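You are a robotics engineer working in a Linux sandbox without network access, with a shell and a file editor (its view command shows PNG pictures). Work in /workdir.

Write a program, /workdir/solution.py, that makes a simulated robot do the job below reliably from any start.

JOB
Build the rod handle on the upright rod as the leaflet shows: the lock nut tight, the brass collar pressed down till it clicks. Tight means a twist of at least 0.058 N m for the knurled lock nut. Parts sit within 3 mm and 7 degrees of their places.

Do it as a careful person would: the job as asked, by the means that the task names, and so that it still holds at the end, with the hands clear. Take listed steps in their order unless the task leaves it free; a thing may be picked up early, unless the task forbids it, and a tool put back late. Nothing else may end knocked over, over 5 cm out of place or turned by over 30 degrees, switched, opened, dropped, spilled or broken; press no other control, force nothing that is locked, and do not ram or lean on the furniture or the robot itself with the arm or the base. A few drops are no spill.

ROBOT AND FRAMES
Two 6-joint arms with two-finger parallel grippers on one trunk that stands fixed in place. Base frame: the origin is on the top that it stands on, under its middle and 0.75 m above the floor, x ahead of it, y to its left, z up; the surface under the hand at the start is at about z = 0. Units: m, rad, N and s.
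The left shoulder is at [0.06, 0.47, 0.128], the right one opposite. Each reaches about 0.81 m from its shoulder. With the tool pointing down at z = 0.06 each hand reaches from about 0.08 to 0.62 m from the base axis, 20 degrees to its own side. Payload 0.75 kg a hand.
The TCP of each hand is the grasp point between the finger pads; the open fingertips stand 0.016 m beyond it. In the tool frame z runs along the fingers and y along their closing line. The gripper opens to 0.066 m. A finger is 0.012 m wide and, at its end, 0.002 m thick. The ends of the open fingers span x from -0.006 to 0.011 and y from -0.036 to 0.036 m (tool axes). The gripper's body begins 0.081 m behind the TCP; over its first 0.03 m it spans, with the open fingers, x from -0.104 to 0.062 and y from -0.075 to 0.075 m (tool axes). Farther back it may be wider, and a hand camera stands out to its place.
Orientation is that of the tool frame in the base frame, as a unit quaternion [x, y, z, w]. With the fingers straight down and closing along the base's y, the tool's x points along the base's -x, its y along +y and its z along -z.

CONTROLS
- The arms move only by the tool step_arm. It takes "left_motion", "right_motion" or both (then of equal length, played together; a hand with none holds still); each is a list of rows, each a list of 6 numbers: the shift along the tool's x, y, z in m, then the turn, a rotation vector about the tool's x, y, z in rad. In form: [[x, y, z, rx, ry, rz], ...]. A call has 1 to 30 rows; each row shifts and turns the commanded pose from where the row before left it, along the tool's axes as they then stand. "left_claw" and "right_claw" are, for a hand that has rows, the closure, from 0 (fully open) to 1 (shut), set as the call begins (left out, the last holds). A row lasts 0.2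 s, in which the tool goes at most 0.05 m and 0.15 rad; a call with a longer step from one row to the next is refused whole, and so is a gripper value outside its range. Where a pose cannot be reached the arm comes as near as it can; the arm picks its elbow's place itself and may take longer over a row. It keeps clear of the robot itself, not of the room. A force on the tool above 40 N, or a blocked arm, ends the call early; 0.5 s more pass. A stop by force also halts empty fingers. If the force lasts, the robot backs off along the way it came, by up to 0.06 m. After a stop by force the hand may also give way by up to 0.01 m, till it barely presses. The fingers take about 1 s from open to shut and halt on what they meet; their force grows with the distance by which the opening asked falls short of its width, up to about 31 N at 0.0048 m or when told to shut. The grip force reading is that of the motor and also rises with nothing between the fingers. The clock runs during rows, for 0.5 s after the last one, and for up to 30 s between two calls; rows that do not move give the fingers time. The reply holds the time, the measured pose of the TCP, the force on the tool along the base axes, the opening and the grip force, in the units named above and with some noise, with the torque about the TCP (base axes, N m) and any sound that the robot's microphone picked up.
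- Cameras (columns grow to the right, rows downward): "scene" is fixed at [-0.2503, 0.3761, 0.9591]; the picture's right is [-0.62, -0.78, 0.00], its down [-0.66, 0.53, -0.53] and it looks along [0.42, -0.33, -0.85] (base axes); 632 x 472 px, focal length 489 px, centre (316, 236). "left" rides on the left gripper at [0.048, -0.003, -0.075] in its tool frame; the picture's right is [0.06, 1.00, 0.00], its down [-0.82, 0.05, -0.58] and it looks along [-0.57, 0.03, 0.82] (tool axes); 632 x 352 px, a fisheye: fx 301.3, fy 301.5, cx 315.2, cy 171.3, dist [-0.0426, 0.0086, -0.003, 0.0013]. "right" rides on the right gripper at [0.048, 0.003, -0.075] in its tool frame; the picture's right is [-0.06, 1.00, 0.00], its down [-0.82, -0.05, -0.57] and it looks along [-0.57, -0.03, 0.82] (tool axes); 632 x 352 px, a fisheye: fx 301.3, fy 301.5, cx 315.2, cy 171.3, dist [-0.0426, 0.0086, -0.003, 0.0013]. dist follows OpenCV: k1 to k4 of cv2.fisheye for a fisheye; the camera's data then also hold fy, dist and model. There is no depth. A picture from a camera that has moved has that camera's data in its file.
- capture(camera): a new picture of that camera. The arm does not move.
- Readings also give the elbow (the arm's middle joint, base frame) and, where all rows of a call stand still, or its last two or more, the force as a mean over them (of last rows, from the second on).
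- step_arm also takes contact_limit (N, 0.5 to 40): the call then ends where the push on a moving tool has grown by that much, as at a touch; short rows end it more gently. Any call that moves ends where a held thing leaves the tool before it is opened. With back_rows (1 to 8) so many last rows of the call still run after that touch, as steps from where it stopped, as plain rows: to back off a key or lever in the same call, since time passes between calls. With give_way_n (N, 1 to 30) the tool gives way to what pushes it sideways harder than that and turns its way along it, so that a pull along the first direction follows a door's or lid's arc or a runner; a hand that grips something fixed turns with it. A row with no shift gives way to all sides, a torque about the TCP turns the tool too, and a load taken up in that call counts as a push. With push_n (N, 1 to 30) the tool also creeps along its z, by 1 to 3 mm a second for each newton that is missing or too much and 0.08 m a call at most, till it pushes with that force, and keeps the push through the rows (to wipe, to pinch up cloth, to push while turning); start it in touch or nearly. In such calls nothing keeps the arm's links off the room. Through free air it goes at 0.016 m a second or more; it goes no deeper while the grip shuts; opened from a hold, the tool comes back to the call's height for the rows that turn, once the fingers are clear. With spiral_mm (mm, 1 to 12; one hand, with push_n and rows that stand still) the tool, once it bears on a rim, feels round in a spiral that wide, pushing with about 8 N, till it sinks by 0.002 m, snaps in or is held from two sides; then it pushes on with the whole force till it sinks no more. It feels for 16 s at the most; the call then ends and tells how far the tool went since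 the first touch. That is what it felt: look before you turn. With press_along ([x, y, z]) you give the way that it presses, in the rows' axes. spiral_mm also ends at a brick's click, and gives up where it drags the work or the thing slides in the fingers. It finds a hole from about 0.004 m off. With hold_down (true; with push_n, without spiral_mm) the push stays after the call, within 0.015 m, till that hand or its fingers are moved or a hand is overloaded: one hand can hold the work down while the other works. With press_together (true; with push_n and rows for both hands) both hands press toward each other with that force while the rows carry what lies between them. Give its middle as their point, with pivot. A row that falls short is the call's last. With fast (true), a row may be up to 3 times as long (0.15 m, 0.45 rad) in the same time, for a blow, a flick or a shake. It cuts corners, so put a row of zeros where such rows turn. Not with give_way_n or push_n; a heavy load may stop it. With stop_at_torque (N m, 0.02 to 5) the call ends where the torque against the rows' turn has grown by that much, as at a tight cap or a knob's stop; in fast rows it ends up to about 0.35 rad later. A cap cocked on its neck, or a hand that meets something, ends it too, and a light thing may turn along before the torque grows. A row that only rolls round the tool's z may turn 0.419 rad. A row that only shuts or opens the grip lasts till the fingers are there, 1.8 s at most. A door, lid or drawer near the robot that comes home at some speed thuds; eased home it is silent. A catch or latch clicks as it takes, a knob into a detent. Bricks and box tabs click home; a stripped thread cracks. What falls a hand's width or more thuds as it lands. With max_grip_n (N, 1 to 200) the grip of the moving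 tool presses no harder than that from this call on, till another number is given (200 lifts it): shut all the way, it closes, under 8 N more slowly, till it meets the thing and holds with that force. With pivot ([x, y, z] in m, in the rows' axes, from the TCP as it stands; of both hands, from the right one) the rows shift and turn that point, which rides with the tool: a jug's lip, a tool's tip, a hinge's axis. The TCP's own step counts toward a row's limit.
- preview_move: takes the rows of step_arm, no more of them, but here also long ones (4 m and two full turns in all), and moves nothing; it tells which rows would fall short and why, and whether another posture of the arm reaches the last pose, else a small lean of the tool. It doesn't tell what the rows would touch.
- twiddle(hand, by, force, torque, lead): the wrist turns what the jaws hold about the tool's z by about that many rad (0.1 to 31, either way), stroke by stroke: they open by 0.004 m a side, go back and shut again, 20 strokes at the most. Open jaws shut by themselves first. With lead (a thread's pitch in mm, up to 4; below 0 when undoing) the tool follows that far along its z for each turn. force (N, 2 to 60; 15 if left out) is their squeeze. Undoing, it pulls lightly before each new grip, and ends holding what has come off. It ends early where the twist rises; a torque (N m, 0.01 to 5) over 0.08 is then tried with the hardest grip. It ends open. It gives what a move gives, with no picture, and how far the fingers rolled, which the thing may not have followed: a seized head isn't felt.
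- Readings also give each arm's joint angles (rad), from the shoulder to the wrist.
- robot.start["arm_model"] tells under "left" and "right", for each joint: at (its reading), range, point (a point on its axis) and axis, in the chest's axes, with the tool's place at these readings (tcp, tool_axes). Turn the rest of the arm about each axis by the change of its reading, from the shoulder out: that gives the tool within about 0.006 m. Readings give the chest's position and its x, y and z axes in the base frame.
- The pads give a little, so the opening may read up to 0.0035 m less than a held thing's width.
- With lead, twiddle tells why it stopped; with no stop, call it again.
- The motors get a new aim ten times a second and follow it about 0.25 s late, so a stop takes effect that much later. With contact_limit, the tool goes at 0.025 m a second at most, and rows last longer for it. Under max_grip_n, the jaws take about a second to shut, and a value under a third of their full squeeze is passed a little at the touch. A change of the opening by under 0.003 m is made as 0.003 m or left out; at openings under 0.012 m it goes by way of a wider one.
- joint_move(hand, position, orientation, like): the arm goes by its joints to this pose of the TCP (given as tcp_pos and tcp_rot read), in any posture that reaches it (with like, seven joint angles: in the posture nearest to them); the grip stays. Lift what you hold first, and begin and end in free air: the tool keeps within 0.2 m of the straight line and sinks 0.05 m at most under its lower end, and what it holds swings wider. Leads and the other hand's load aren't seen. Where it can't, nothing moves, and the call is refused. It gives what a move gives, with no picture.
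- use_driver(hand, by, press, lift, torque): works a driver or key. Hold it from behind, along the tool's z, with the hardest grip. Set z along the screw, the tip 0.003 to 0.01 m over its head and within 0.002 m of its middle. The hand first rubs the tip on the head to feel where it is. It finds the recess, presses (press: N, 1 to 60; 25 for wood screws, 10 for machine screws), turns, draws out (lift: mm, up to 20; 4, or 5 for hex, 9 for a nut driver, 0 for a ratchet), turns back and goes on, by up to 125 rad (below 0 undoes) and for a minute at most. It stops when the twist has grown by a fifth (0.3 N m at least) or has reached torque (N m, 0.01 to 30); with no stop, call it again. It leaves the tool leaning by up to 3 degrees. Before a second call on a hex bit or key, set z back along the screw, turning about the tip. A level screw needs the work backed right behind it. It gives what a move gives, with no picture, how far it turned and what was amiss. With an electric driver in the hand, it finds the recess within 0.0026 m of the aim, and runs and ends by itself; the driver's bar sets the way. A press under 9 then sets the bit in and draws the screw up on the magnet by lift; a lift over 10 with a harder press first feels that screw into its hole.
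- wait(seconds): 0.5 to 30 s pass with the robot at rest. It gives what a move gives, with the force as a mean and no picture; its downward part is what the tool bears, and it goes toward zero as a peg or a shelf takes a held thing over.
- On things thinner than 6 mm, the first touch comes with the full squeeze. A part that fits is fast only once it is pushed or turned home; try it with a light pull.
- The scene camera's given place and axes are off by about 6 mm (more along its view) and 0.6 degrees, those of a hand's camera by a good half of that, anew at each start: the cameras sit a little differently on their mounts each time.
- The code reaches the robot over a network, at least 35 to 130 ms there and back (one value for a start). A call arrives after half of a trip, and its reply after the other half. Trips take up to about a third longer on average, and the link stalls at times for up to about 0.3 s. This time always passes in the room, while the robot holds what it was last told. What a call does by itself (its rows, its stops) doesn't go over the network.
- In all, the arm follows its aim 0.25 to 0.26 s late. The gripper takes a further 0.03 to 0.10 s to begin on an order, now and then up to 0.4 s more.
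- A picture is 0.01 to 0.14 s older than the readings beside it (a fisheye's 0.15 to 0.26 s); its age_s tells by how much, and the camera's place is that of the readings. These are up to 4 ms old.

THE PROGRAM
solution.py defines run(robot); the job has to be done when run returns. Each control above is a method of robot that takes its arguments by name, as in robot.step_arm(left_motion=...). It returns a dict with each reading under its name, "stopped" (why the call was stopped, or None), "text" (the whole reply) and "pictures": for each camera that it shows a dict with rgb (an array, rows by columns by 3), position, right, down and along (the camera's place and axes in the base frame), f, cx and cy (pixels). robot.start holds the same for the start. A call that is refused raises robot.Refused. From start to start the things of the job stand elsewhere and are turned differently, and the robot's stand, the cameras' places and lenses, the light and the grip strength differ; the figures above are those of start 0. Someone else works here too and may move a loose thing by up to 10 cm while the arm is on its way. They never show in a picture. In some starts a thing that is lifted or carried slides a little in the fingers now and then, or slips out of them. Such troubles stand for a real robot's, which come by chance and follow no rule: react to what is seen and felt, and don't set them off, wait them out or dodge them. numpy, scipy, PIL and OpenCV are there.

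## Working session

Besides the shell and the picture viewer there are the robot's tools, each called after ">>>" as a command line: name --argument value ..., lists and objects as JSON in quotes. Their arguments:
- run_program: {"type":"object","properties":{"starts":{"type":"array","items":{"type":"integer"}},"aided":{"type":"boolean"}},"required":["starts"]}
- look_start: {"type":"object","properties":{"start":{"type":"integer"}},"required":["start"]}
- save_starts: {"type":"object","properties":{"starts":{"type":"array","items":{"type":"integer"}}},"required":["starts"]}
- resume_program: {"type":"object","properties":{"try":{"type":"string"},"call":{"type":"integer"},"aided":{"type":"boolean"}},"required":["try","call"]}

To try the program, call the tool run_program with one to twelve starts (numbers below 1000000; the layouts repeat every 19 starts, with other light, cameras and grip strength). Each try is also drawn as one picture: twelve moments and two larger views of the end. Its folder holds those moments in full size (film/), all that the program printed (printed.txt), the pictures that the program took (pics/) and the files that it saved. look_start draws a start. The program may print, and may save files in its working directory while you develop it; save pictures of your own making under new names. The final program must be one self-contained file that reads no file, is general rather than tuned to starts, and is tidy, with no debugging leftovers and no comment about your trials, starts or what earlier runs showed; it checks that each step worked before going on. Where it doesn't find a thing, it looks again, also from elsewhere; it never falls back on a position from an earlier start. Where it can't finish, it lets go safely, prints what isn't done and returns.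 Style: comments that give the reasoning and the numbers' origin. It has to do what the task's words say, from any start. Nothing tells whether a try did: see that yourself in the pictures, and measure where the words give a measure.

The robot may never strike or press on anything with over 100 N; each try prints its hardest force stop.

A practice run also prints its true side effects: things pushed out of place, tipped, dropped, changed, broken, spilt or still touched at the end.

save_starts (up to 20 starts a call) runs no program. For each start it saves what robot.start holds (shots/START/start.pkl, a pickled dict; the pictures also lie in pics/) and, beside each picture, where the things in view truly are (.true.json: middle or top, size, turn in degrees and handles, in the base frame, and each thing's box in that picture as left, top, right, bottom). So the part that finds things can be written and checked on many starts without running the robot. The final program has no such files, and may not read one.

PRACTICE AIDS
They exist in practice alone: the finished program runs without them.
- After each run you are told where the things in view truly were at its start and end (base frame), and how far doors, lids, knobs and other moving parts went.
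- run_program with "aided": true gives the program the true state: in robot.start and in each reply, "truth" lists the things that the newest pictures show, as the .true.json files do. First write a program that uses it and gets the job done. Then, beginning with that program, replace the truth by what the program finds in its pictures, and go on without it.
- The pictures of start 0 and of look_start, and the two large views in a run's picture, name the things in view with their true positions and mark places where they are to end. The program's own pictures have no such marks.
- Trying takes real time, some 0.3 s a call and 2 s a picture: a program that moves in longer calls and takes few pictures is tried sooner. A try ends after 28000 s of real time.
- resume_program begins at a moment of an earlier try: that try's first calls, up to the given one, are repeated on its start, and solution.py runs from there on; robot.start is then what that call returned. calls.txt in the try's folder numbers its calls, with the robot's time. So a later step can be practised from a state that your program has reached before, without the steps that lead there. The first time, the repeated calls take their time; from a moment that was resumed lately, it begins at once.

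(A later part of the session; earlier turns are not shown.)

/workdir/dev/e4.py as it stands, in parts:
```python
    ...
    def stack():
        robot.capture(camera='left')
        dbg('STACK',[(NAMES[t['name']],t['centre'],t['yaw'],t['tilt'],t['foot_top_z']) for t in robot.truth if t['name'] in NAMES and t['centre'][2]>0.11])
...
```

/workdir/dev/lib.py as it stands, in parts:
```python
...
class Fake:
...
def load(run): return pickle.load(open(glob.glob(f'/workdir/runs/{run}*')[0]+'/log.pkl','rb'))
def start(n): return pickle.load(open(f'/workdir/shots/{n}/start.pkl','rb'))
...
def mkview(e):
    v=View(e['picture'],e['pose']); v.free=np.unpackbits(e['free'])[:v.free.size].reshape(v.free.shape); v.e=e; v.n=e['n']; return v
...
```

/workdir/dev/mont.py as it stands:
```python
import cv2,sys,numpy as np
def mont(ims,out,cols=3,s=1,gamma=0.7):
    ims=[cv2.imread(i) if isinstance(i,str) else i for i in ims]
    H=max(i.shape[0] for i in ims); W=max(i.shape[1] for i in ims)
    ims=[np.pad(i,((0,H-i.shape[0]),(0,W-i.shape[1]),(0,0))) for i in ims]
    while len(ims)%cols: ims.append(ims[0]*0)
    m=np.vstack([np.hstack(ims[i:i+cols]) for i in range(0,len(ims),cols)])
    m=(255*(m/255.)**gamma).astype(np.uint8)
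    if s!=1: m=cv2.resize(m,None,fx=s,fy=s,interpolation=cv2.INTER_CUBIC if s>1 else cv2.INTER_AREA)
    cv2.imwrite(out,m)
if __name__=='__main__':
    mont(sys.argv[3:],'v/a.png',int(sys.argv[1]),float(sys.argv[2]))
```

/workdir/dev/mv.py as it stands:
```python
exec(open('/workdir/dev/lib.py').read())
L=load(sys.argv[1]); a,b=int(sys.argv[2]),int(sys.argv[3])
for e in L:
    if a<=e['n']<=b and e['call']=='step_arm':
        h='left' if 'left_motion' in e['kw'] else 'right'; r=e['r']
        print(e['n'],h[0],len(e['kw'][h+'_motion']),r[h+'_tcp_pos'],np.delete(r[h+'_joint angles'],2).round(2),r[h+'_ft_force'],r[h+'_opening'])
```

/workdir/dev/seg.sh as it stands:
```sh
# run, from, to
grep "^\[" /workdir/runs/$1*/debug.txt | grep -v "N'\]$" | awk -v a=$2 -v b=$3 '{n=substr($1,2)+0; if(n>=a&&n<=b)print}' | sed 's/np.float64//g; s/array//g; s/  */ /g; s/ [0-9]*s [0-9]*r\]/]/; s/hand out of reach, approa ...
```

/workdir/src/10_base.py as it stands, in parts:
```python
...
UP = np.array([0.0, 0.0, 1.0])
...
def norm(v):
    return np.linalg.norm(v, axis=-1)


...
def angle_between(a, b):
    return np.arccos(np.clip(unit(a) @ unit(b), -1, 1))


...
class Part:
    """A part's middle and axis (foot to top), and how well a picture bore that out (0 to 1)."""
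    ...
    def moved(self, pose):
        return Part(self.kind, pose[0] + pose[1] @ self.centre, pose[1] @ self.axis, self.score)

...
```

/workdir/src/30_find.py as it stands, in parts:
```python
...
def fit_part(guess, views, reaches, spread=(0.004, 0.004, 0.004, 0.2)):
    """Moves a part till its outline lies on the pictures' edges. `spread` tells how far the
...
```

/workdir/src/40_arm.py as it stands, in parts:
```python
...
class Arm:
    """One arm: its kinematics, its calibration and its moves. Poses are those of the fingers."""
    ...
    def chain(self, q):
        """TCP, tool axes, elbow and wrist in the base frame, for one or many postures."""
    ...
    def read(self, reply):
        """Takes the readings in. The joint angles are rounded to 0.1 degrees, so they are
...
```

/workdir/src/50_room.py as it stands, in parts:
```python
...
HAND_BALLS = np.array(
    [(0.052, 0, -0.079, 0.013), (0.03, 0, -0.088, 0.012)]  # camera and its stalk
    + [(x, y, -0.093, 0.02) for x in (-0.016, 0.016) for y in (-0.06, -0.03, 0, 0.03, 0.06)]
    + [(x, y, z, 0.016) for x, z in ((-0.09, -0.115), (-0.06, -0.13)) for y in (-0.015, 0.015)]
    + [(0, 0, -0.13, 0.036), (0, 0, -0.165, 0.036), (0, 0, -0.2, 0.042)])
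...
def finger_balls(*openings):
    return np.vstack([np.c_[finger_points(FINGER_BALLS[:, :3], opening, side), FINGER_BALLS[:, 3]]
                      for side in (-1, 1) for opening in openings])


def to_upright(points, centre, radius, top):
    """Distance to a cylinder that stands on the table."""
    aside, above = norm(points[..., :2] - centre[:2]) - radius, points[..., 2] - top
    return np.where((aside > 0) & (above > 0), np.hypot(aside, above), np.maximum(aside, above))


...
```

View /workdir/v/a.png

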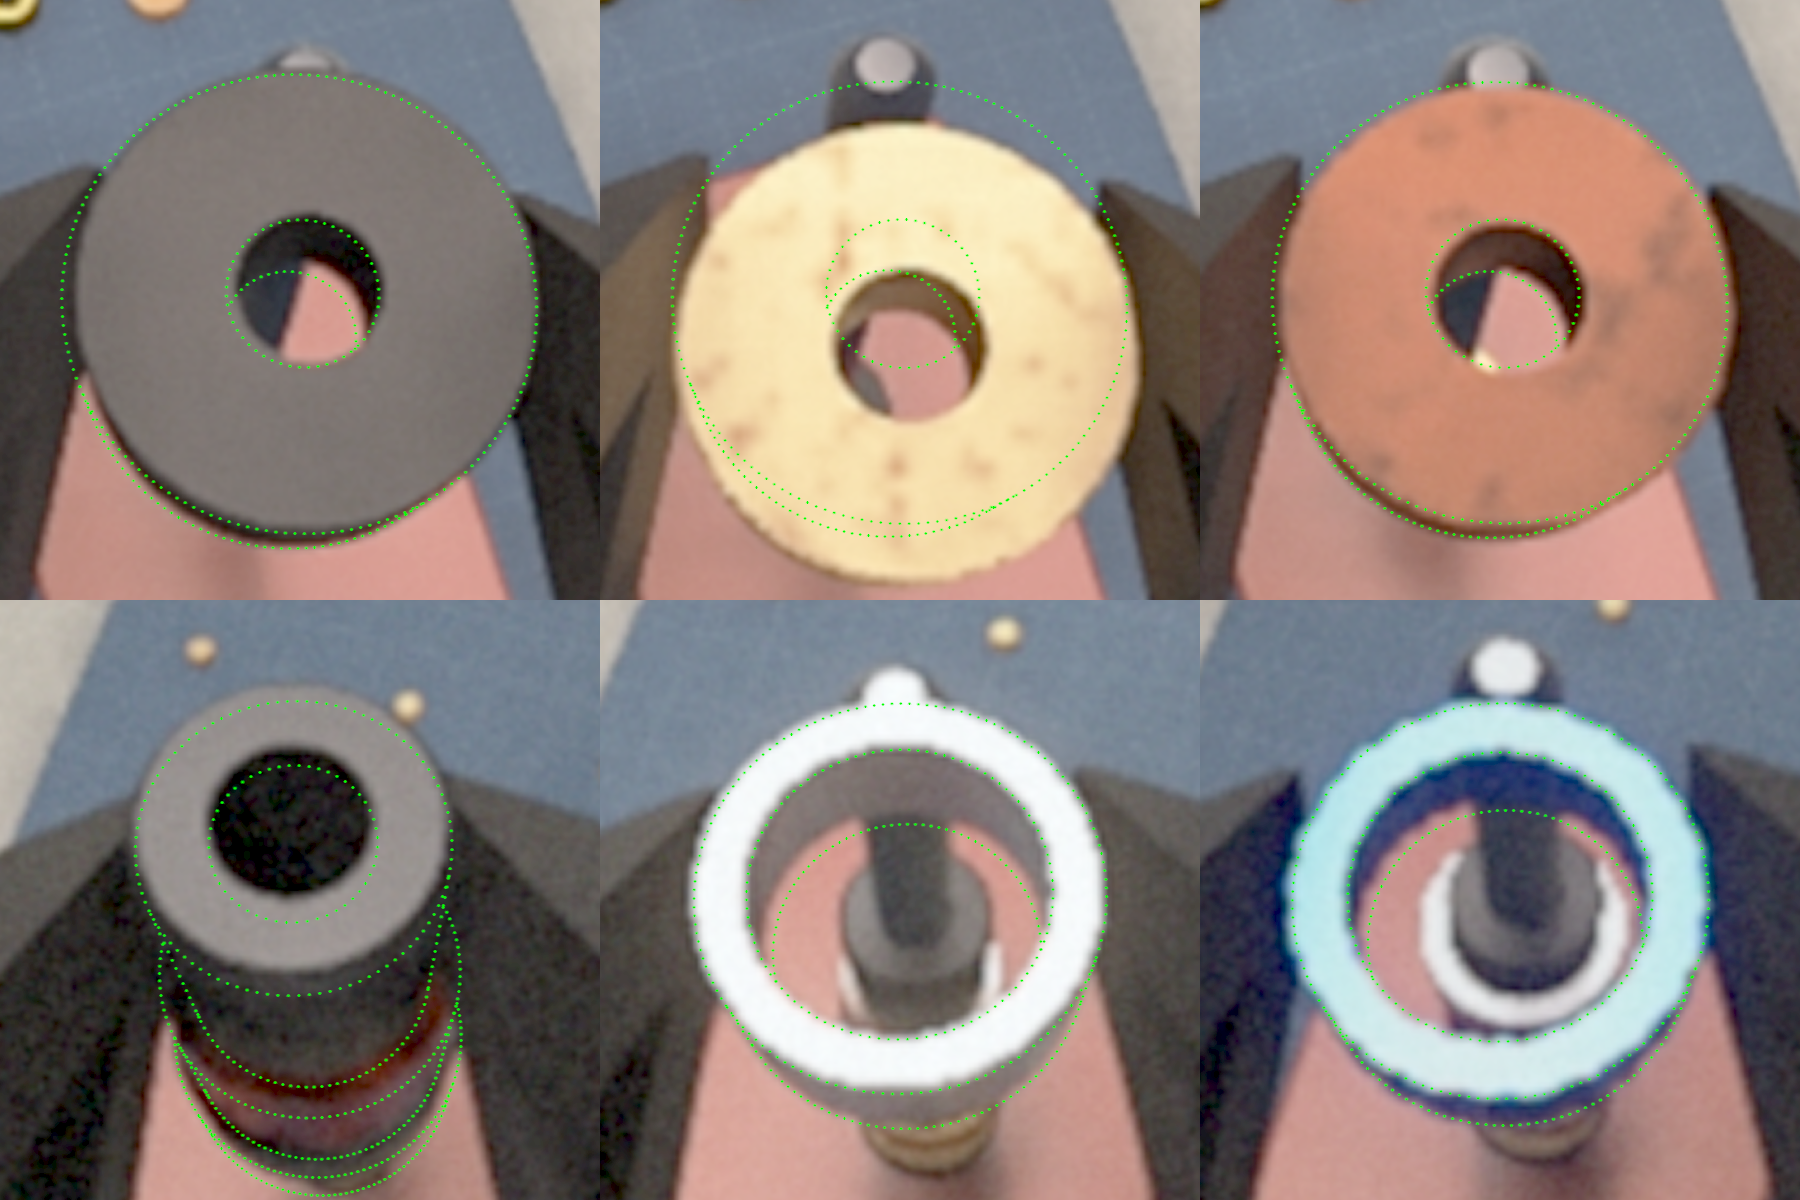

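```bash
cd /workdir && cat > dev/d2.py <<'EOF'
exec(open('/workdir/dev/lib.py').read())
free,hit=pickle.load(open('dev/selfc.pkl','rb'))
arm=Arm(Fake(start(0)),'left',(np.zeros(3),np.eye(3)))
tcp=arm.chain(hit)[0]; near=norm((tcp-arm.shoulder)[:,:2])<0.25
H=hit[near]; F=free[norm((arm.chain(free)[0]-arm.shoulder)[:,:2])<0.25]
def box(P,p):
    b=np.stack([np.maximum(P[...,0]-p[0],-P[...,0]-p[1]),abs(P[...,1])-p[2],P[...,2]-p[3]],-1)
    return norm(np.maximum(b,0))+np.minimum(b.max(-1),0)
for name,B in (('all',np.r_[HAND_BALLS,finger_balls(0.066)]),('shut',np.r_[HAND_BALLS,finger_balls(0.0)]),('body',HAND_BALLS),('nocam',np.r_[HAND_BALLS[2:],finger_balls(0.066)])):
    def gap(q,p):
        tcp,axes,elbow,wrist=arm.chain(q)
        P=tcp[:,None]+B[:,:3]@axes.transpose(0,2,1)-arm.shoulder*[1,1,0]
        return (box(P,p)-B[:,3]).min(1)-p[4]
    r=least_squares(lambda p:np.r_[gap(H,p),np.minimum(gap(F,p),0)],[.1,.1,.1,.07,0.01],loss='soft_l1',f_scale=0.003); print(name,r.x,np.percentile(gap(H,r.x)*1e3,[0,5,25,50,75,95,100]).round(),np.percentile(gap(F,r.x)*1e3,[0,.1,1]).round())
    if name=='all':
        g=gap(H,r.x)
        for i in np.argsort(-g)[:8]: print(H[i].round(2),round(g[i]*1e3),(arm.chain(H[i])[0]-arm.shoulder*[1,1,0]).round(3))
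for q in hit[~near][:40:3]: print(q.round(2),[x.round(2) for x in (arm.chain(q)[0],arm.chain(q)[3])])
EOF
python3 dev/d2.py | cut -c1-400
```

```text
all [ 0.161   0.1773  0.1716  0.172  -0.0785] [-20. -12.  -4.   2.  11.  23.  65.] [-14.  -8.  -1.]
[ 1.52 -0.52  2.48 -0.48  1.99  2.14] 65 [ 0.087 -0.04   0.185]
[ 1.44 -0.59  2.68  0.93  1.9   1.84] 57 [-0.146 -0.052  0.196]
[ 1.93 -0.55  2.61  0.56  1.78  1.14] 37 [-0.113 -0.005  0.146]
[ 1.5  -0.59  2.45 -0.02  1.87  0.9 ] 35 [ 0.009 -0.058  0.157]
[ 0.86 -0.54  2.47  0.22  1.84  0.91] 34 [ 0.008 -0.073  0.153]
[ 2.17 -0.59  2.67  0.87  1.29  2.32] 34 [-0.195 -0.026  0.129]
[ 0.88 -0.47  2.75 -0.78  2.04  0.82] 33 [0.092 0.085 0.19 ]
[1.92 0.18 2.45 0.78 1.5  1.67] 26 [-0.182 -0.086  0.07 ]
shut [ 0.3683  0.3918  0.3677  0.3661 -0.2711] [-24. -16.  -4.   5.  15.  32.  75.] [-23. -15.  -5.]
body [ 0.1861  0.2437  0.1916  0.2039 -0.094 ] [-26. -19.  -2.  16.  30.  45.  72.] [-24. -18.  -8.]
nocam [ 0.1241  0.1379  0.1347  0.1355 -0.0412] [-21. -13.  -4.   2.  11.  24.  64.] [-12.  -9.  -1.]
[1.55 0.42 1.33 0.8  1.   0.26] [array([-0.05, -0.09,  0.19]), array([ 0.07, -0.  ,  0.32])]
[ 1.68  0.32  1.65 -0.39  1.09  2.34] [array([0.08, 0.02, 0.09]), array([0.01, 0.05, 0.28])]
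[ 1.6   0.08  1.62  0.61  1.6  -0.25] [array([-0.07,  0.12,  0.22]), array([0.05, 0.09, 0.38])]
[ 1.33  0.63  1.34  0.89  1.9  -1.75] [array([0.01, 0.05, 0.13]), array([ 0.18, -0.02,  0.22])]
[ 1.88  0.04  1.31 -0.03  1.22  2.5 ] [array([-0.08,  0.02,  0.32]), array([-0.05,  0.12,  0.49])]
[1.67 0.12 1.75 0.69 1.37 0.28] [array([-0.1 ,  0.11,  0.17]), array([0.02, 0.09, 0.33])]
[1.65 0.27 1.36 0.23 0.76 0.84] [array([-0.02, -0.1 ,  0.24]), array([0.03, 0.03, 0.38])]
[ 1.77  0.4   1.29 -0.98  1.14  0.25] [array([ 0.1 , -0.09,  0.23]), array([-0.03,  0.01,  0.34])]
[ 1.61  0.13  1.5   0.16  1.08 -0.05] [array([ 0.01, -0.01,  0.22]), array([0.05, 0.07, 0.4 ])]
[ 1.75  0.11  1.77 -0.67  0.78 -0.01] [array([ 0.06, -0.02,  0.18]), array([-0.01,  0.1 ,  0.33])]
[ 1.77 -0.13  1.69 -0.25  0.63  0.72] [array([-0.01, -0.01,  0.33]), array([-0.  ,  0.16,  0.44])]
[ 1.73  0.15  1.5  -0.51  1.52 -0.93] [array([0.09, 0.06, 0.22]), array([-0.  ,  0.07,  0.39])]
```

```bash
cd /workdir && cat > dev/d2.py <<'EOF'
exec(open('/workdir/dev/lib.py').read())
free,hit=pickle.load(open('dev/selfc.pkl','rb'))
arm=Arm(Fake(start(0)),'left',(np.zeros(3),np.eye(3)))
tcp=arm.chain(hit)[0]; near=norm((tcp-arm.shoulder)[:,:2])<0.25
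H=hit[near]; F=free[norm((arm.chain(free)[0]-arm.shoulder)[:,:2])<0.25]
B=np.r_[HAND_BALLS,finger_balls(0.066)]
def gap(q,p):
    tcp,axes,elbow,wrist=arm.chain(q)
    P=tcp[:,None]+B[:,:3]@axes.transpose(0,2,1)-arm.shoulder*[1,1,0]
    return (np.min([to_upright(P,0*UP,p[0],p[1]),to_upright(P,0*UP,p[2],p[3]),to_upright(P,np.array([-p[4],0,0]),p[5],p[1])],0)-B[:,3]).min(1)
r=least_squares(lambda p:np.r_[gap(H,p),np.minimum(gap(F,p),0)],[.1,.08,.065,.17,0.1,0.08],loss='soft_l1',f_scale=0.003); print(r.x,np.percentile(gap(H,r.x)*1e3,[0,5,25,50,75,95,100]).round(),np.percentile(gap(F,r.x)*1e3,[0,.1,1]).round())
g=gap(H,r.x)
for i in np.argsort(-g)[:8]: print(H[i].round(2),round(g[i]*1e3),(arm.chain(H[i])[0]-arm.shoulder*[1,1,0]).round(3))
print(gap(np.array([[1.73,0.27,2.27,0.08,1.47,0.01],[1.7,.3,2.3,0,1.4,0],[2.46,-0.18,2.5,-0.49,1.39,-0.63],[1.79,0.03,2.44,-0.22,1.24,-0.3]]),r.x))
EOF
python3 dev/d2.py | cut -c1-400
```

```text
[0.1077 0.0888 0.0517 0.1584 0.1489 0.0661] [-30. -11.  -4.   1.   5.  10.  27.] [-12.  -9.   2.]
[ 1.52 -0.52  2.48 -0.48  1.99  2.14] 27 [ 0.087 -0.04   0.185]
[ 1.93 -0.55  2.61  0.56  1.78  1.14] 22 [-0.113 -0.005  0.146]
[ 1.73 -0.02  2.41 -0.03  1.43  0.04] 13 [-0.015 -0.133  0.054]
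[ 1.74 -0.19  2.6   0.64  1.17  0.32] 13 [-0.132 -0.123  0.053]
[ 0.46 -0.18  2.57  0.3   1.06  1.29] 13 [ 0.117 -0.115  0.029]
[0.45 0.27 2.46 0.49 1.27 0.95] 13 [ 0.074 -0.136  0.005]
[ 0.15  0.24  2.5  -0.6   1.91 -1.3 ] 10 [0.093 0.094 0.13 ]
[ 0.93 -0.18  2.42 -0.11  1.35  1.84] 10 [ 0.109 -0.112  0.067]
[0.0288 0.0283 0.0139 0.0161]
```

View /workdir/start0/pics/000_scene.png

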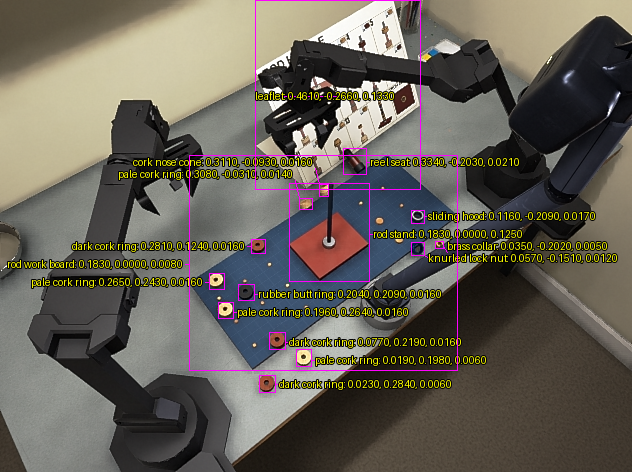

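```bash
cd /workdir && ls runs/017_start9; for s in 9 11 19; do echo == $s; grep MOVED runs/017_start$s/debug.txt | cut -c1-110 | awk 'NR<8'; done; grep -A14 "stroke 5" runs/017_start9/debug.txt | cut -c1-260; grep -A24 "stroke 6" runs/017_start9/debug.txt | tail -16 | cut -c1-200; grep press runs/017_start9/debug.txt | cut -c1-200; grep -h -i "heard" runs/01[0-7]*/debug.txt | sed 's/.*>>//' | sort | uniq -c | sort -rn | head -5
```

```text
calls.txt
debug.txt
film
film.png
log.pkl
pics
printed.txt
solution.py
== 9
[766 966s 2061r]    MOVED rod stand [0.183 0.002 0.126] -90.0 1
[771 971s 2076r]    MOVED rod stand [0.183 0.    0.125] -90.0 0
== 11
== 19
[549 690s 1458r] stroke 5 2.989563328975009 None 0.0266 [-0.0011  0.0003  0.1827] [-0.46, 0.03, 0.02] [ 0.0023 -0.0055  0.1307]
[553 696s 1482r]    look left matches 201 corr [0.7 0.2 0. ] [-0.11  0.14 -0.1 ]
[559 701s 1502r]    settle True [ 0.5 -0.5  0.6]
[561 706s 1525r]    >> step_arm ['stopped in row 8 (left hand): the torque grew by the amount asked; the commanded pose is now the measured one']
[561 706s 1525r] stroke 6 1.4483216587089882 stopped in row 8 (left hand): the torque grew by the amount asked; the commanded pose is now the measured one 0.0268 [ 0.0005 -0.0004  0.1838] [0.0, -0.03, -0.15] [ 0.0023 -0.0055  0.1307]
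[562 706s 1529r]     0.917903261950753 0.9009651349824684 0.0267 [0.18, -0.07, 0.19]
[563 707s 1534r]     0.8868714072839233 0.8609651349824684 0.0267 [-0.42, 0.05, 0.16]
[564 708s 1539r]     0.8450429970552005 0.8209651349824684 0.0267 [-0.4, 0.01, 0.2]
[565 709s 1543r]     0.8012238095271185 0.7809651349824683 0.0269 [-0.37, -0.01, 0.13]
[566 710s 1548r]     0.7608892841146725 0.7409651349824683 0.0269 [0.32, -0.05, 0.18]
[567 710s 1552r]     0.723957802561299 0.7009651349824683 0.0271 [-0.24, -0.15, 0.2]
[568 711s 1557r]     0.6810942625233058 0.6609651349824682 0.0271 [0.39, 0.15, 0.15]
[569 712s 1562r]     0.6355929782434956 0.6209651349824682 0.0272 [0.19, 0.16, 0.11]
[570 713s 1566r]     0.6060390752998297 0.5809651349824682 0.0273 [0.14, 0.0, 0.19]
[571 714s 1569r]     0.5643920416988822 0.5409651349824681 0.0273 [0.1, -0.03, 0.25]
[570 713s 1566r]     0.6060390752998297 0.5809651349824682 0.0273 [0.14, 0.0, 0.19]
[571 714s 1569r]     0.5643920416988822 0.5409651349824681 0.0273 [0.1, -0.03, 0.25]
[579 730s 1601r]    plan dark [-0.1492  0.1623  0.0073] ('left', np.float64(-2.5), array([ 0.69,  0.14, -0.71]), array([ 2.1,  0.4,  2. , -0.6,  1.3, -0.6]))
[582 736s 1609r]    look left matches 50 corr [ 0.  -0.3  0.6] [-0.   -0.07 -0.05]
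[586 746s 1621r]    look left matches 25 corr [-0.6  0.4  0. ] [ 0.02  0.05 -0.06]
[586 746s 1622r]    stock [('dark', 1.75)] 4
[586 746s 1622r]    SINGLED dark [-148.7  162.9    8.1] tilt 0.0 score 1.75 err [0.3 0.9 2.1] true tilt 0 yaw 71.0
[586 746s 1622r]    plan dark [-0.1487  0.1629  0.0081] ('left', np.float64(-2.4), array([ 0.64,  0.31, -0.71]), array([ 2. ,  0.5,  1.8, -0.5,  1.4, -0.5]))
[589 753s 1631r]    look left matches 38 corr [ 0.3 -0.1  0.1] [-0.03 -0.06 -0.02]
[590 755s 1633r]    settle True [-0.5 -0.1 -0.3]
[592 756s 1636r]    look left matches 3 corr [ 0.3 -0.3  0.4] [-0.02 -0.03 -0.01]
[599 762s 1642r]    settle True [ 0.2 -0.7  0.6]
[603 766s 1651r]    look left matches 25 corr [ 0.3 -0.4  0.4] [-0.03 -0.05 -0.03]
[603 766s 1651r]    measure moved 1.7 lean 45 op 28.5 dark [-148.   163.1   49. ] tilt 0.4 score 0.80 err [ 0.   0.1 -1. ] true tilt 0 yaw 70.0
[607 776s 1667r]    look left matches 204 corr [0.7 0.4 0.2] [0.04 0.13 0.01]
[607 776s 1667r]    measure moved 0.2 lean 45 op 28.5 dark [ 12.2  39.3 268.9] tilt 0.6 score 0.82 err [0.2 0.3 0.9] true tilt 1 yaw -66.0
[753 956s 1999r] press [-0.      0.0005  0.2286] [2.6, -1.1, 6.7] 
[754 957s 2003r] press [0.0001 0.0004 0.2272] [2.6, -2.2, 8.4] 
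[755 958s 2008r] press [-0.      0.0005  0.2263] [2.1, -0.7, 9.4] 
[756 958s 2012r] press [0.     0.0008 0.224 ] [2.3, -0.1, 6.6] 
[757 959s 2017r] press [-0.0001  0.0014  0.2227] [4.7, -0.6, 11.9] 
[758 960s 2023r] press [-0.0003  0.0021  0.2229] [5.4, -0.8, 12.6] 
[759 961s 2028r] press [-0.0004  0.0024  0.223 ] [4.8, -0.7, 12.4] 
[760 962s 2032r] press [-0.0002  0.0035  0.2231] [5.7, -0.6, 14.5] 
[761 962s 2038r] press [-0.0002  0.0037  0.2232] [4.9, -2.0, 13.7] 
[762 963s 2042r] press [-0.0003  0.0045  0.2231] [6.9, 0.0, 17.9] 
[763 964s 2046r] press [-0.0004  0.0048  0.2231] [6.0, -2.3, 17.4] 
[764 965s 2050r] press [-0.0006  0.0057  0.2232] [6.3, -0.4, 17.8] 
      1  step_arm ["left hand out of reach, approached as far as the arm can: row 1 (row 1: the arm can't take that pose from this posture; short by 0.0 m and 0.052 rad)", 'heard: thud']
```

```bash
cd /workdir && grep -n "stopped in" runs/017_start31/debug.txt | cut -c1-100; sh dev/seg.sh 017_start31 100 135 170 | grep -v "foot\|on rod" | head -30; python3 dev/mv.py 017_start31 112 135; grep -h "settle False" runs/017_start{9,11,19}/debug.txt | cut -c1-80; grep -h -c "settle" runs/017_start{9,11,19}/debug.txt
```

```text
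104:[171 203s 334r]    >> step_arm ['stops so far: 1, the hardest at 40 N', 'stopped in row 1 (left 
119:<run_path>.Trouble: the arm stopped: stopped in row 1 (left hand): the force on the tool passed 
234:[239 284s 459r]    >> step_arm ['stops so far: 2, the hardest at 44 N', 'stopped in row 8 (left 
263:<run_path>.Trouble: the arm stopped: stopped in row 8 (left hand): the force on the tool passed 
375:[304 374s 597r]    >> step_arm ['stops so far: 3, the hardest at 44 N', 'stopped in row 6 (left 
404:<run_path>.Trouble: the arm stopped: stopped in row 6 (left hand): the force on the tool passed 
[102] look left matches 139 corr [-0.7 -0.5 0.1] [-0.09 0. -0.08]
[102] STACK 0.00027711685552449933 [('rubber', ([ 0., 0., 42.]), 0, [0.036, 0.048])]
[102] plan pale [-0.042 0.2201 0.0173] ('left', (-1.5), ([-0.66, -0.25, -0.71]), ([0.6, 0.1, 2.4, 0.7, 1.2, 0.5]))
[102] plan pale [0.0882 0.1322 0.0165] ('left', (-1.1), ([-0.65, -0.27, -0.71]), ([0.6, 0.5, 1.8, 0.6, 1.4, 0.6]))
[102] plan pale [-0.1542 0.053 0.0068] ('left', (-2.7), ([ 0.7 , -0.13, -0.71]), ([ 2. , 0.4, 2. , -0.8, 1.2, -0.8]))
[102] plan pale [0.1477 0.3092 0.0058] ('left', (-2.9), ([-0.59, -0.23, -0.77]), ([0.1, 0.4, 1.9, 0.3, 1.5, 0.3]))
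[105] look left matches 92 corr [-0. -0.7 -0.8] [ 0.04 0.08 -0.02]
[108] look left matches 110 corr [ 0.3 0. -0.5] [-0.09 -0.06 -0.06]
[108] stock [('pale', 1.56)] 12
[108] SINGLED pale [ 88.3 132.2 17. ] tilt 0.0 score 1.56 err [0.3 0.2 1. ] true tilt 0 yaw 84.0
[108] plan pale [0.0883 0.1322 0.017 ] ('left', (-1.1), ([-0.65, -0.28, -0.71]), ([0.6, 0.5, 1.8, 0.7, 1.4, 0.7]))
[111] look left matches 102 corr [-0.6 -0.5 -0.4] [ 0.04 0.01 -0.15]
[113] settle True [0.4 0.6 0.3]
[115] look left matches 89 corr [-0.6 -0.2 -0.5] [-0.08 0.02 -0.17]
[118] settle True [-0.2 -0.2 -0.3]
[122] look left matches 101 corr [-0.6 -0.4 -0.2] [-0.07 -0.01 -0.19]
[122] measure moved 0.5 lean 45 op 28.8 pale [ 87.9 133. 57.5] tilt 0.6 score 0.75 err [-0.1 0. -0.5] true tilt 0 yaw 85.0
[125] look left matches 208 corr [0.7 0.5 0.7] [-0.01 0.1 0.06]
[125] measure moved 0.3 lean 45 op 28.8 pale [ 9.5 36.3 265.6] tilt 0.4 score 0.75 err [-0.5 0.3 0.6] true tilt 0 yaw 130.0
[128] look left matches 191 corr [0.1 0.5 0.8] [-0.01 0.08 0.02]
[128] measure moved 2.4 lean 39 op 28.8 pale [ 5.8 24.6 251.7] tilt 5.7 score 0.77 err [-0.2 -0.4 -1.3] true tilt 1 yaw 130.0
[131] look left matches 224 corr [ 0.6 -0.3 0.5] [0.06 0.11 0.02]
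[131] measure moved 0.1 lean 39 op 28.8 pale [ 8.3 24.7 251.9] tilt 0.5 score 0.73 err [-0.7 -0.3 -1.1] true tilt 6 yaw 131.0
112 l 5 [0.2805, 0.1853, 0.0485] [0.57 0.45 1.79 0.65 1.45 0.69] [3.1, -2.2, 5.6] 0.0439
113 l 1 [0.2808, 0.1859, 0.0451] [0.57 0.45 1.8  0.65 1.44 0.68] [3.4, -1.1, 4.4] 0.0439
116 l 3 [0.2801, 0.1846, 0.0282] [0.57 0.49 1.8  0.65 1.41 0.66] [3.9, -0.9, 5.1] 0.0439
117 l 1 [0.2796, 0.1847, 0.0267] [0.57 0.49 1.81 0.66 1.4  0.66] [3.8, -2.4, 8.0] 0.0439
118 l 1 [0.2807, 0.1854, 0.0265] [0.57 0.49 1.8  0.66 1.4  0.66] [-8.3, 4.1, 1.7] 0.0439
119 l 5 [0.2815, 0.1855, 0.0267] [0.57 0.49 1.8  0.66 1.41 0.66] [-11.7, 6.9, 2.8] 0.0288
120 l 5 [0.281, 0.1865, 0.0671] [0.57 0.41 1.78 0.64 1.5  0.73] [-1.7, 1.2, -9.1] 0.0288
123 l 7 [0.1971, 0.0952, 0.2712] [ 0.91 -0.16  1.8   0.73  1.17  1.91] [8.0, -8.3, 4.0] 0.0288
126 l 2 [0.1928, 0.0843, 0.2605] [ 0.94 -0.14  1.82  0.74  1.11  1.9 ] [1.6, 0.3, 6.1] 0.0288
129 l 2 [0.1942, 0.0841, 0.2607] [ 0.97 -0.1   1.73  0.62  1.18  2.02] [-6.6, 10.9, -7.5] 0.0288
132 l 4 [0.1858, 0.0577, 0.2596] [ 1.03 -0.04  1.67  0.6   1.15  2.08] [-5.8, 11.5, -5.8] 0.0288
133 l 1 [0.1866, 0.0586, 0.2593] [ 1.03 -0.04  1.67  0.6   1.16  2.07] [-0.4, -2.7, 5.0] 0.0288
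134 l 1 [0.187, 0.0592, 0.2577] [ 1.03 -0.04  1.67  0.59  1.16  2.08] [0.8, -0.8, 3.7] 0.0288
135 l 1 [0.1847, 0.0582, 0.2575] [ 1.04 -0.04  1.67  0.59  1.15  2.08] [2.2, 0.4, 5.9] 0.0288
[497 597s 1028r]    settle False [ 0.8  0.2 -0.3]
[560 670s 1263r]    settle False [ 0.1 -0.5  1.8]
[586 704s 1431r]    settle False [-1.8 -1.4 -1.5]
[668 830s 1717r]    settle False [-358.8  -65.   604.3]
[289 375s 585r]    settle False [ -55.  -123.5   14.5]
[300 384s 596r]    settle False [-210.  -167.6  -34.4]
49
41
17
```

```bash
cd /workdir && sh dev/seg.sh 017_start31 155 192 170 | grep -v "foot\|on rod\|plan" | head -30; python3 dev/mv.py 017_start31 160 172; python3 dev/mv.py 017_start31 182 192; cat dev/c1.py
```

```text
[155] look left matches 132 corr [ 1.5 -0. 0.9] [-0.19 0.11 0.02]
[155] stock [('pale', 1.65), ('dark', 1.67)] 11
[155] SINGLED pale [-42.8 221.4 16. ] tilt 0.0 score 1.65 err [ 0.2 -0.6 -0. ] true tilt 0 yaw -24.0
[158] look left matches 87 corr [ 0.4 -0. 0.8] [-0.15 0.08 -0.04]
[159] settle True [0.2 0.2 2.2]
[161] look left matches 77 corr [ 0.6 -0.3 0.9] [-0.2 0.07 -0.1 ]
[170] settle False [-0.3 0.1 1.3]
[171] >> step_arm ['stops so far: 1, the hardest at 40 N', 'stopped in row 1 (left hand): the force on the tool passed its limit at 40 N (the readings are from after the 
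[171] TROUBLE Traceback (most recent call last):
[176] look left matches 131 corr [-0. -0.2 -0.9] [0.11 0.07 0.12]
[179] look left matches 124 corr [1.3 0. 0.6] [-0.12 0.09 0.07]
[179] stock [('pale', 1.63), ('dark', 1.67)] 11
[179] SINGLED pale [-43.1 221. 15.8] tilt 0.0 score 1.63 err [-0.1 0. -0.2] true tilt 0 yaw -23.0
[182] look left matches 76 corr [-0.1 0.3 -0.2] [-0.15 0.07 -0.08]
[184] settle True [-0.9 -0.5 0.1]
[186] look left matches 78 corr [ 0.6 -0.3 0.9] [-0.18 0.07 -0.05]
[188] settle True [ 0.7 -0.9 0.3]
[192] look left matches 105 corr [0.9 0.3 1.1] [-0.18 0.08 -0.04]
[192] measure moved 1.1 lean 45 op 28.3 pale [-40.8 220.9 63. ] tilt 0.2 score 0.70 err [ 0.2 -0.1 -0. ] true tilt 0 yaw -22.0
162 l 4 [0.1491, 0.2696, 0.0262] [0.8  0.29 2.18 0.39 1.41 0.3 ] [2.9, -1.9, 6.2] 0.0437
163 l 1 [0.1489, 0.2696, 0.0261] [0.8  0.29 2.18 0.39 1.41 0.3 ] [5.8, -4.1, 12.8] 0.0437
164 l 1 [0.1489, 0.2696, 0.0261] [0.8  0.29 2.18 0.39 1.41 0.3 ] [3.1, 0.8, 15.1] 0.0437
165 l 1 [0.1489, 0.2696, 0.026] [0.8  0.29 2.18 0.39 1.41 0.3 ] [5.8, 0.2, 16.3] 0.0437
166 l 1 [0.1488, 0.2696, 0.026] [0.8  0.29 2.18 0.39 1.41 0.3 ] [9.9, -4.0, 19.9] 0.0437
167 l 1 [0.1488, 0.2696, 0.026] [0.8  0.28 2.18 0.39 1.41 0.3 ] [7.3, -2.3, 23.7] 0.0437
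168 l 1 [0.1488, 0.2696, 0.026] [0.8  0.28 2.18 0.39 1.41 0.3 ] [2.4, 1.8, 24.8] 0.0437
169 l 1 [0.1488, 0.2696, 0.026] [0.81 0.28 2.18 0.39 1.41 0.3 ] [8.2, -1.0, 29.1] 0.0435
170 l 1 [0.1488, 0.2696, 0.026] [0.81 0.28 2.18 0.39 1.41 0.3 ] [6.3, -2.2, 31.2] 0.0435
171 l 5 [0.149, 0.2692, 0.0263] [0.81 0.28 2.18 0.39 1.4  0.3 ] [-0.8, 1.7, 0.0] 0.0336
172 l 5 [0.1491, 0.2694, 0.0264] [0.81 0.28 2.18 0.39 1.41 0.3 ] [-0.9, 1.3, 0.1] 0.0476
183 l 4 [0.1484, 0.2677, 0.0455] [0.82 0.23 2.17 0.38 1.47 0.32] [3.1, -1.3, 6.2] 0.0437
184 l 1 [0.1479, 0.2686, 0.045] [0.82 0.23 2.17 0.38 1.47 0.32] [1.9, -2.7, 4.2] 0.0437
187 l 4 [0.1486, 0.268, 0.0271] [0.81 0.28 2.18 0.39 1.42 0.3 ] [2.9, -3.4, 5.5] 0.0437
188 l 1 [0.1496, 0.2685, 0.0261] [0.81 0.29 2.18 0.39 1.41 0.3 ] [1.5, -3.2, 7.0] 0.0437
189 l 5 [0.1495, 0.2688, 0.0259] [0.81 0.29 2.18 0.39 1.41 0.3 ] [2.7, -3.4, 7.5] 0.0283
190 l 5 [0.1497, 0.2691, 0.0716] [0.81 0.17 2.14 0.38 1.56 0.36] [-1.8, 0.9, -9.4] 0.0283
exec(open('/workdir/dev/lib.py').read())
ims=[]
for a in sys.argv[1:]:
    run,ns=a.split(':'); L=load(run)
    for n in map(int,ns.split(',')):
        e=[e for e in L if e['call']=='view' and e['n']==n][0]; v=mkview(e); f=[Part(*x['part']) for x in L if x['call']=='fit' and x['n']==n]
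        ims.append(crop(v,f,f[0].centre,0.028+(f[0].kind=='seat')*0.02,400))
mont(ims,'v/a.png',4,1,0.6)
```

```bash
cd /workdir && cat > dev/d3.py <<'EOF'
exec(open('/workdir/dev/lib.py').read())
import collections
R=collections.defaultdict(list)
for run in sys.argv[1:]:
    L=load(run)
    for e in L:
        if e['call']=='view' and e['held']:
            v=mkview(e); known=Part(*e['held']).moved(e['hand'])
            best = fit_part(known, [v], (12, 8, 5, 3, 2, 2), (0.003, 0.003, 0.001, 0.005))
            t = fit_part(best, [v], (4, 3, 2, 2))
            c=np.cross(best.axis,t.axis)@e['hand'][1]
            R[known.kind].append((np.degrees(c[1]),np.degrees(norm(c[[0,2]])),t.score-best.score,best.score))
            if angle_between(t.axis,best.axis)>0.06: print(run,e['n'],known.kind,np.round(R[known.kind][-1],2))
for k,r in R.items():
    r=np.array(r); print(k,len(r),'mean',r.mean(0).round(2),'sd',r.std(0).round(2),'min score',r[:,3].min().round(2))
EOF
python3 dev/d3.py 017_start9 017_start11 017_start19 017_start31; python3 dev/c1.py 017_start31:125,128,131,210
```

```text
017_start9 150 pale [ 4.39  0.25 -0.09  0.81]
017_start9 185 pale [ 4.59  0.44 -0.09  0.8 ]
017_start9 188 pale [ 4.64  0.85 -0.08  0.83]
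017_start9 191 pale [ 4.64  1.12 -0.05  0.78]
017_start9 205 pale [ 5.19  1.56 -0.05  0.76]
017_start9 270 pale [4.22 1.92 0.04 0.68]
017_start9 312 dark [3.52 1.   0.02 0.71]
017_start9 648 pale [ 3.94  0.49 -0.05  0.77]
017_start9 651 pale [ 3.99  0.83 -0.05  0.78]
017_start9 662 pale [ 4.94  1.82 -0.    0.68]
017_start9 708 cone [3.62 0.09 0.01 0.57]
017_start9 766 collar [-9.17  1.89  0.24  0.32]
017_start11 78 rubber [3.86 0.74 0.08 0.69]
017_start11 136 pale [4.72 0.94 0.01 0.76]
017_start11 139 pale [ 4.27  0.59 -0.02  0.78]
017_start11 142 pale [4.47 0.13 0.01 0.77]
017_start11 150 pale [5.28 0.64 0.03 0.7 ]
017_start11 174 pale [ 4.26  0.35 -0.04  0.8 ]
017_start11 177 pale [4.62 0.28 0.   0.75]
017_start11 180 pale [4.49 0.44 0.01 0.77]
017_start11 195 pale [4.99 0.54 0.01 0.69]
017_start11 279 pale [ 3.83  0.05 -0.02  0.75]
017_start11 282 pale [ 3.58  0.21 -0.05  0.77]
017_start11 285 pale [ 3.8   0.02 -0.06  0.77]
017_start11 298 pale [ 5.84  0.62 -0.04  0.72]
017_start11 502 nut [ 7.59  1.12 -0.01  0.53]
017_start31 122 pale [6.14 0.12 0.03 0.75]
017_start31 125 pale [5.38 0.31 0.03 0.75]
017_start31 128 pale [5.6  0.83 0.06 0.71]
017_start31 192 pale [5.13 1.15 0.04 0.7 ]
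017_start31 195 pale [5.18 0.84 0.04 0.7 ]
017_start31 324 pale [5.16 0.36 0.07 0.71]
rubber 18 mean [0.42 0.59 0.02 0.71] sd [1.51 0.44 0.04 0.04] min score 0.59
pale 53 mean [ 2.56  0.55 -0.    0.76] sd [2.29 0.47 0.04 0.04] min score 0.68
dark 38 mean [0.09 0.4  0.02 0.77] sd [1.02 0.3  0.03 0.04] min score 0.66
seat 23 mean [-0.01  0.08  0.01  0.53] sd [0.31 0.07 0.01 0.03] min score 0.47
hood 12 mean [0.49 0.76 0.01 0.6 ] sd [0.57 0.63 0.02 0.07] min score 0.48
nut 12 mean [1.25 0.75 0.   0.62] sd [2.05 0.58 0.01 0.07] min score 0.49
cone 4 mean [ 1.18  0.56 -0.01  0.64] sd [1.49 0.47 0.03 0.04] min score 0.57
collar 5 mean [-2.76  1.36  0.1   0.5 ] sd [3.49 0.74 0.07 0.1 ] min score 0.32
```

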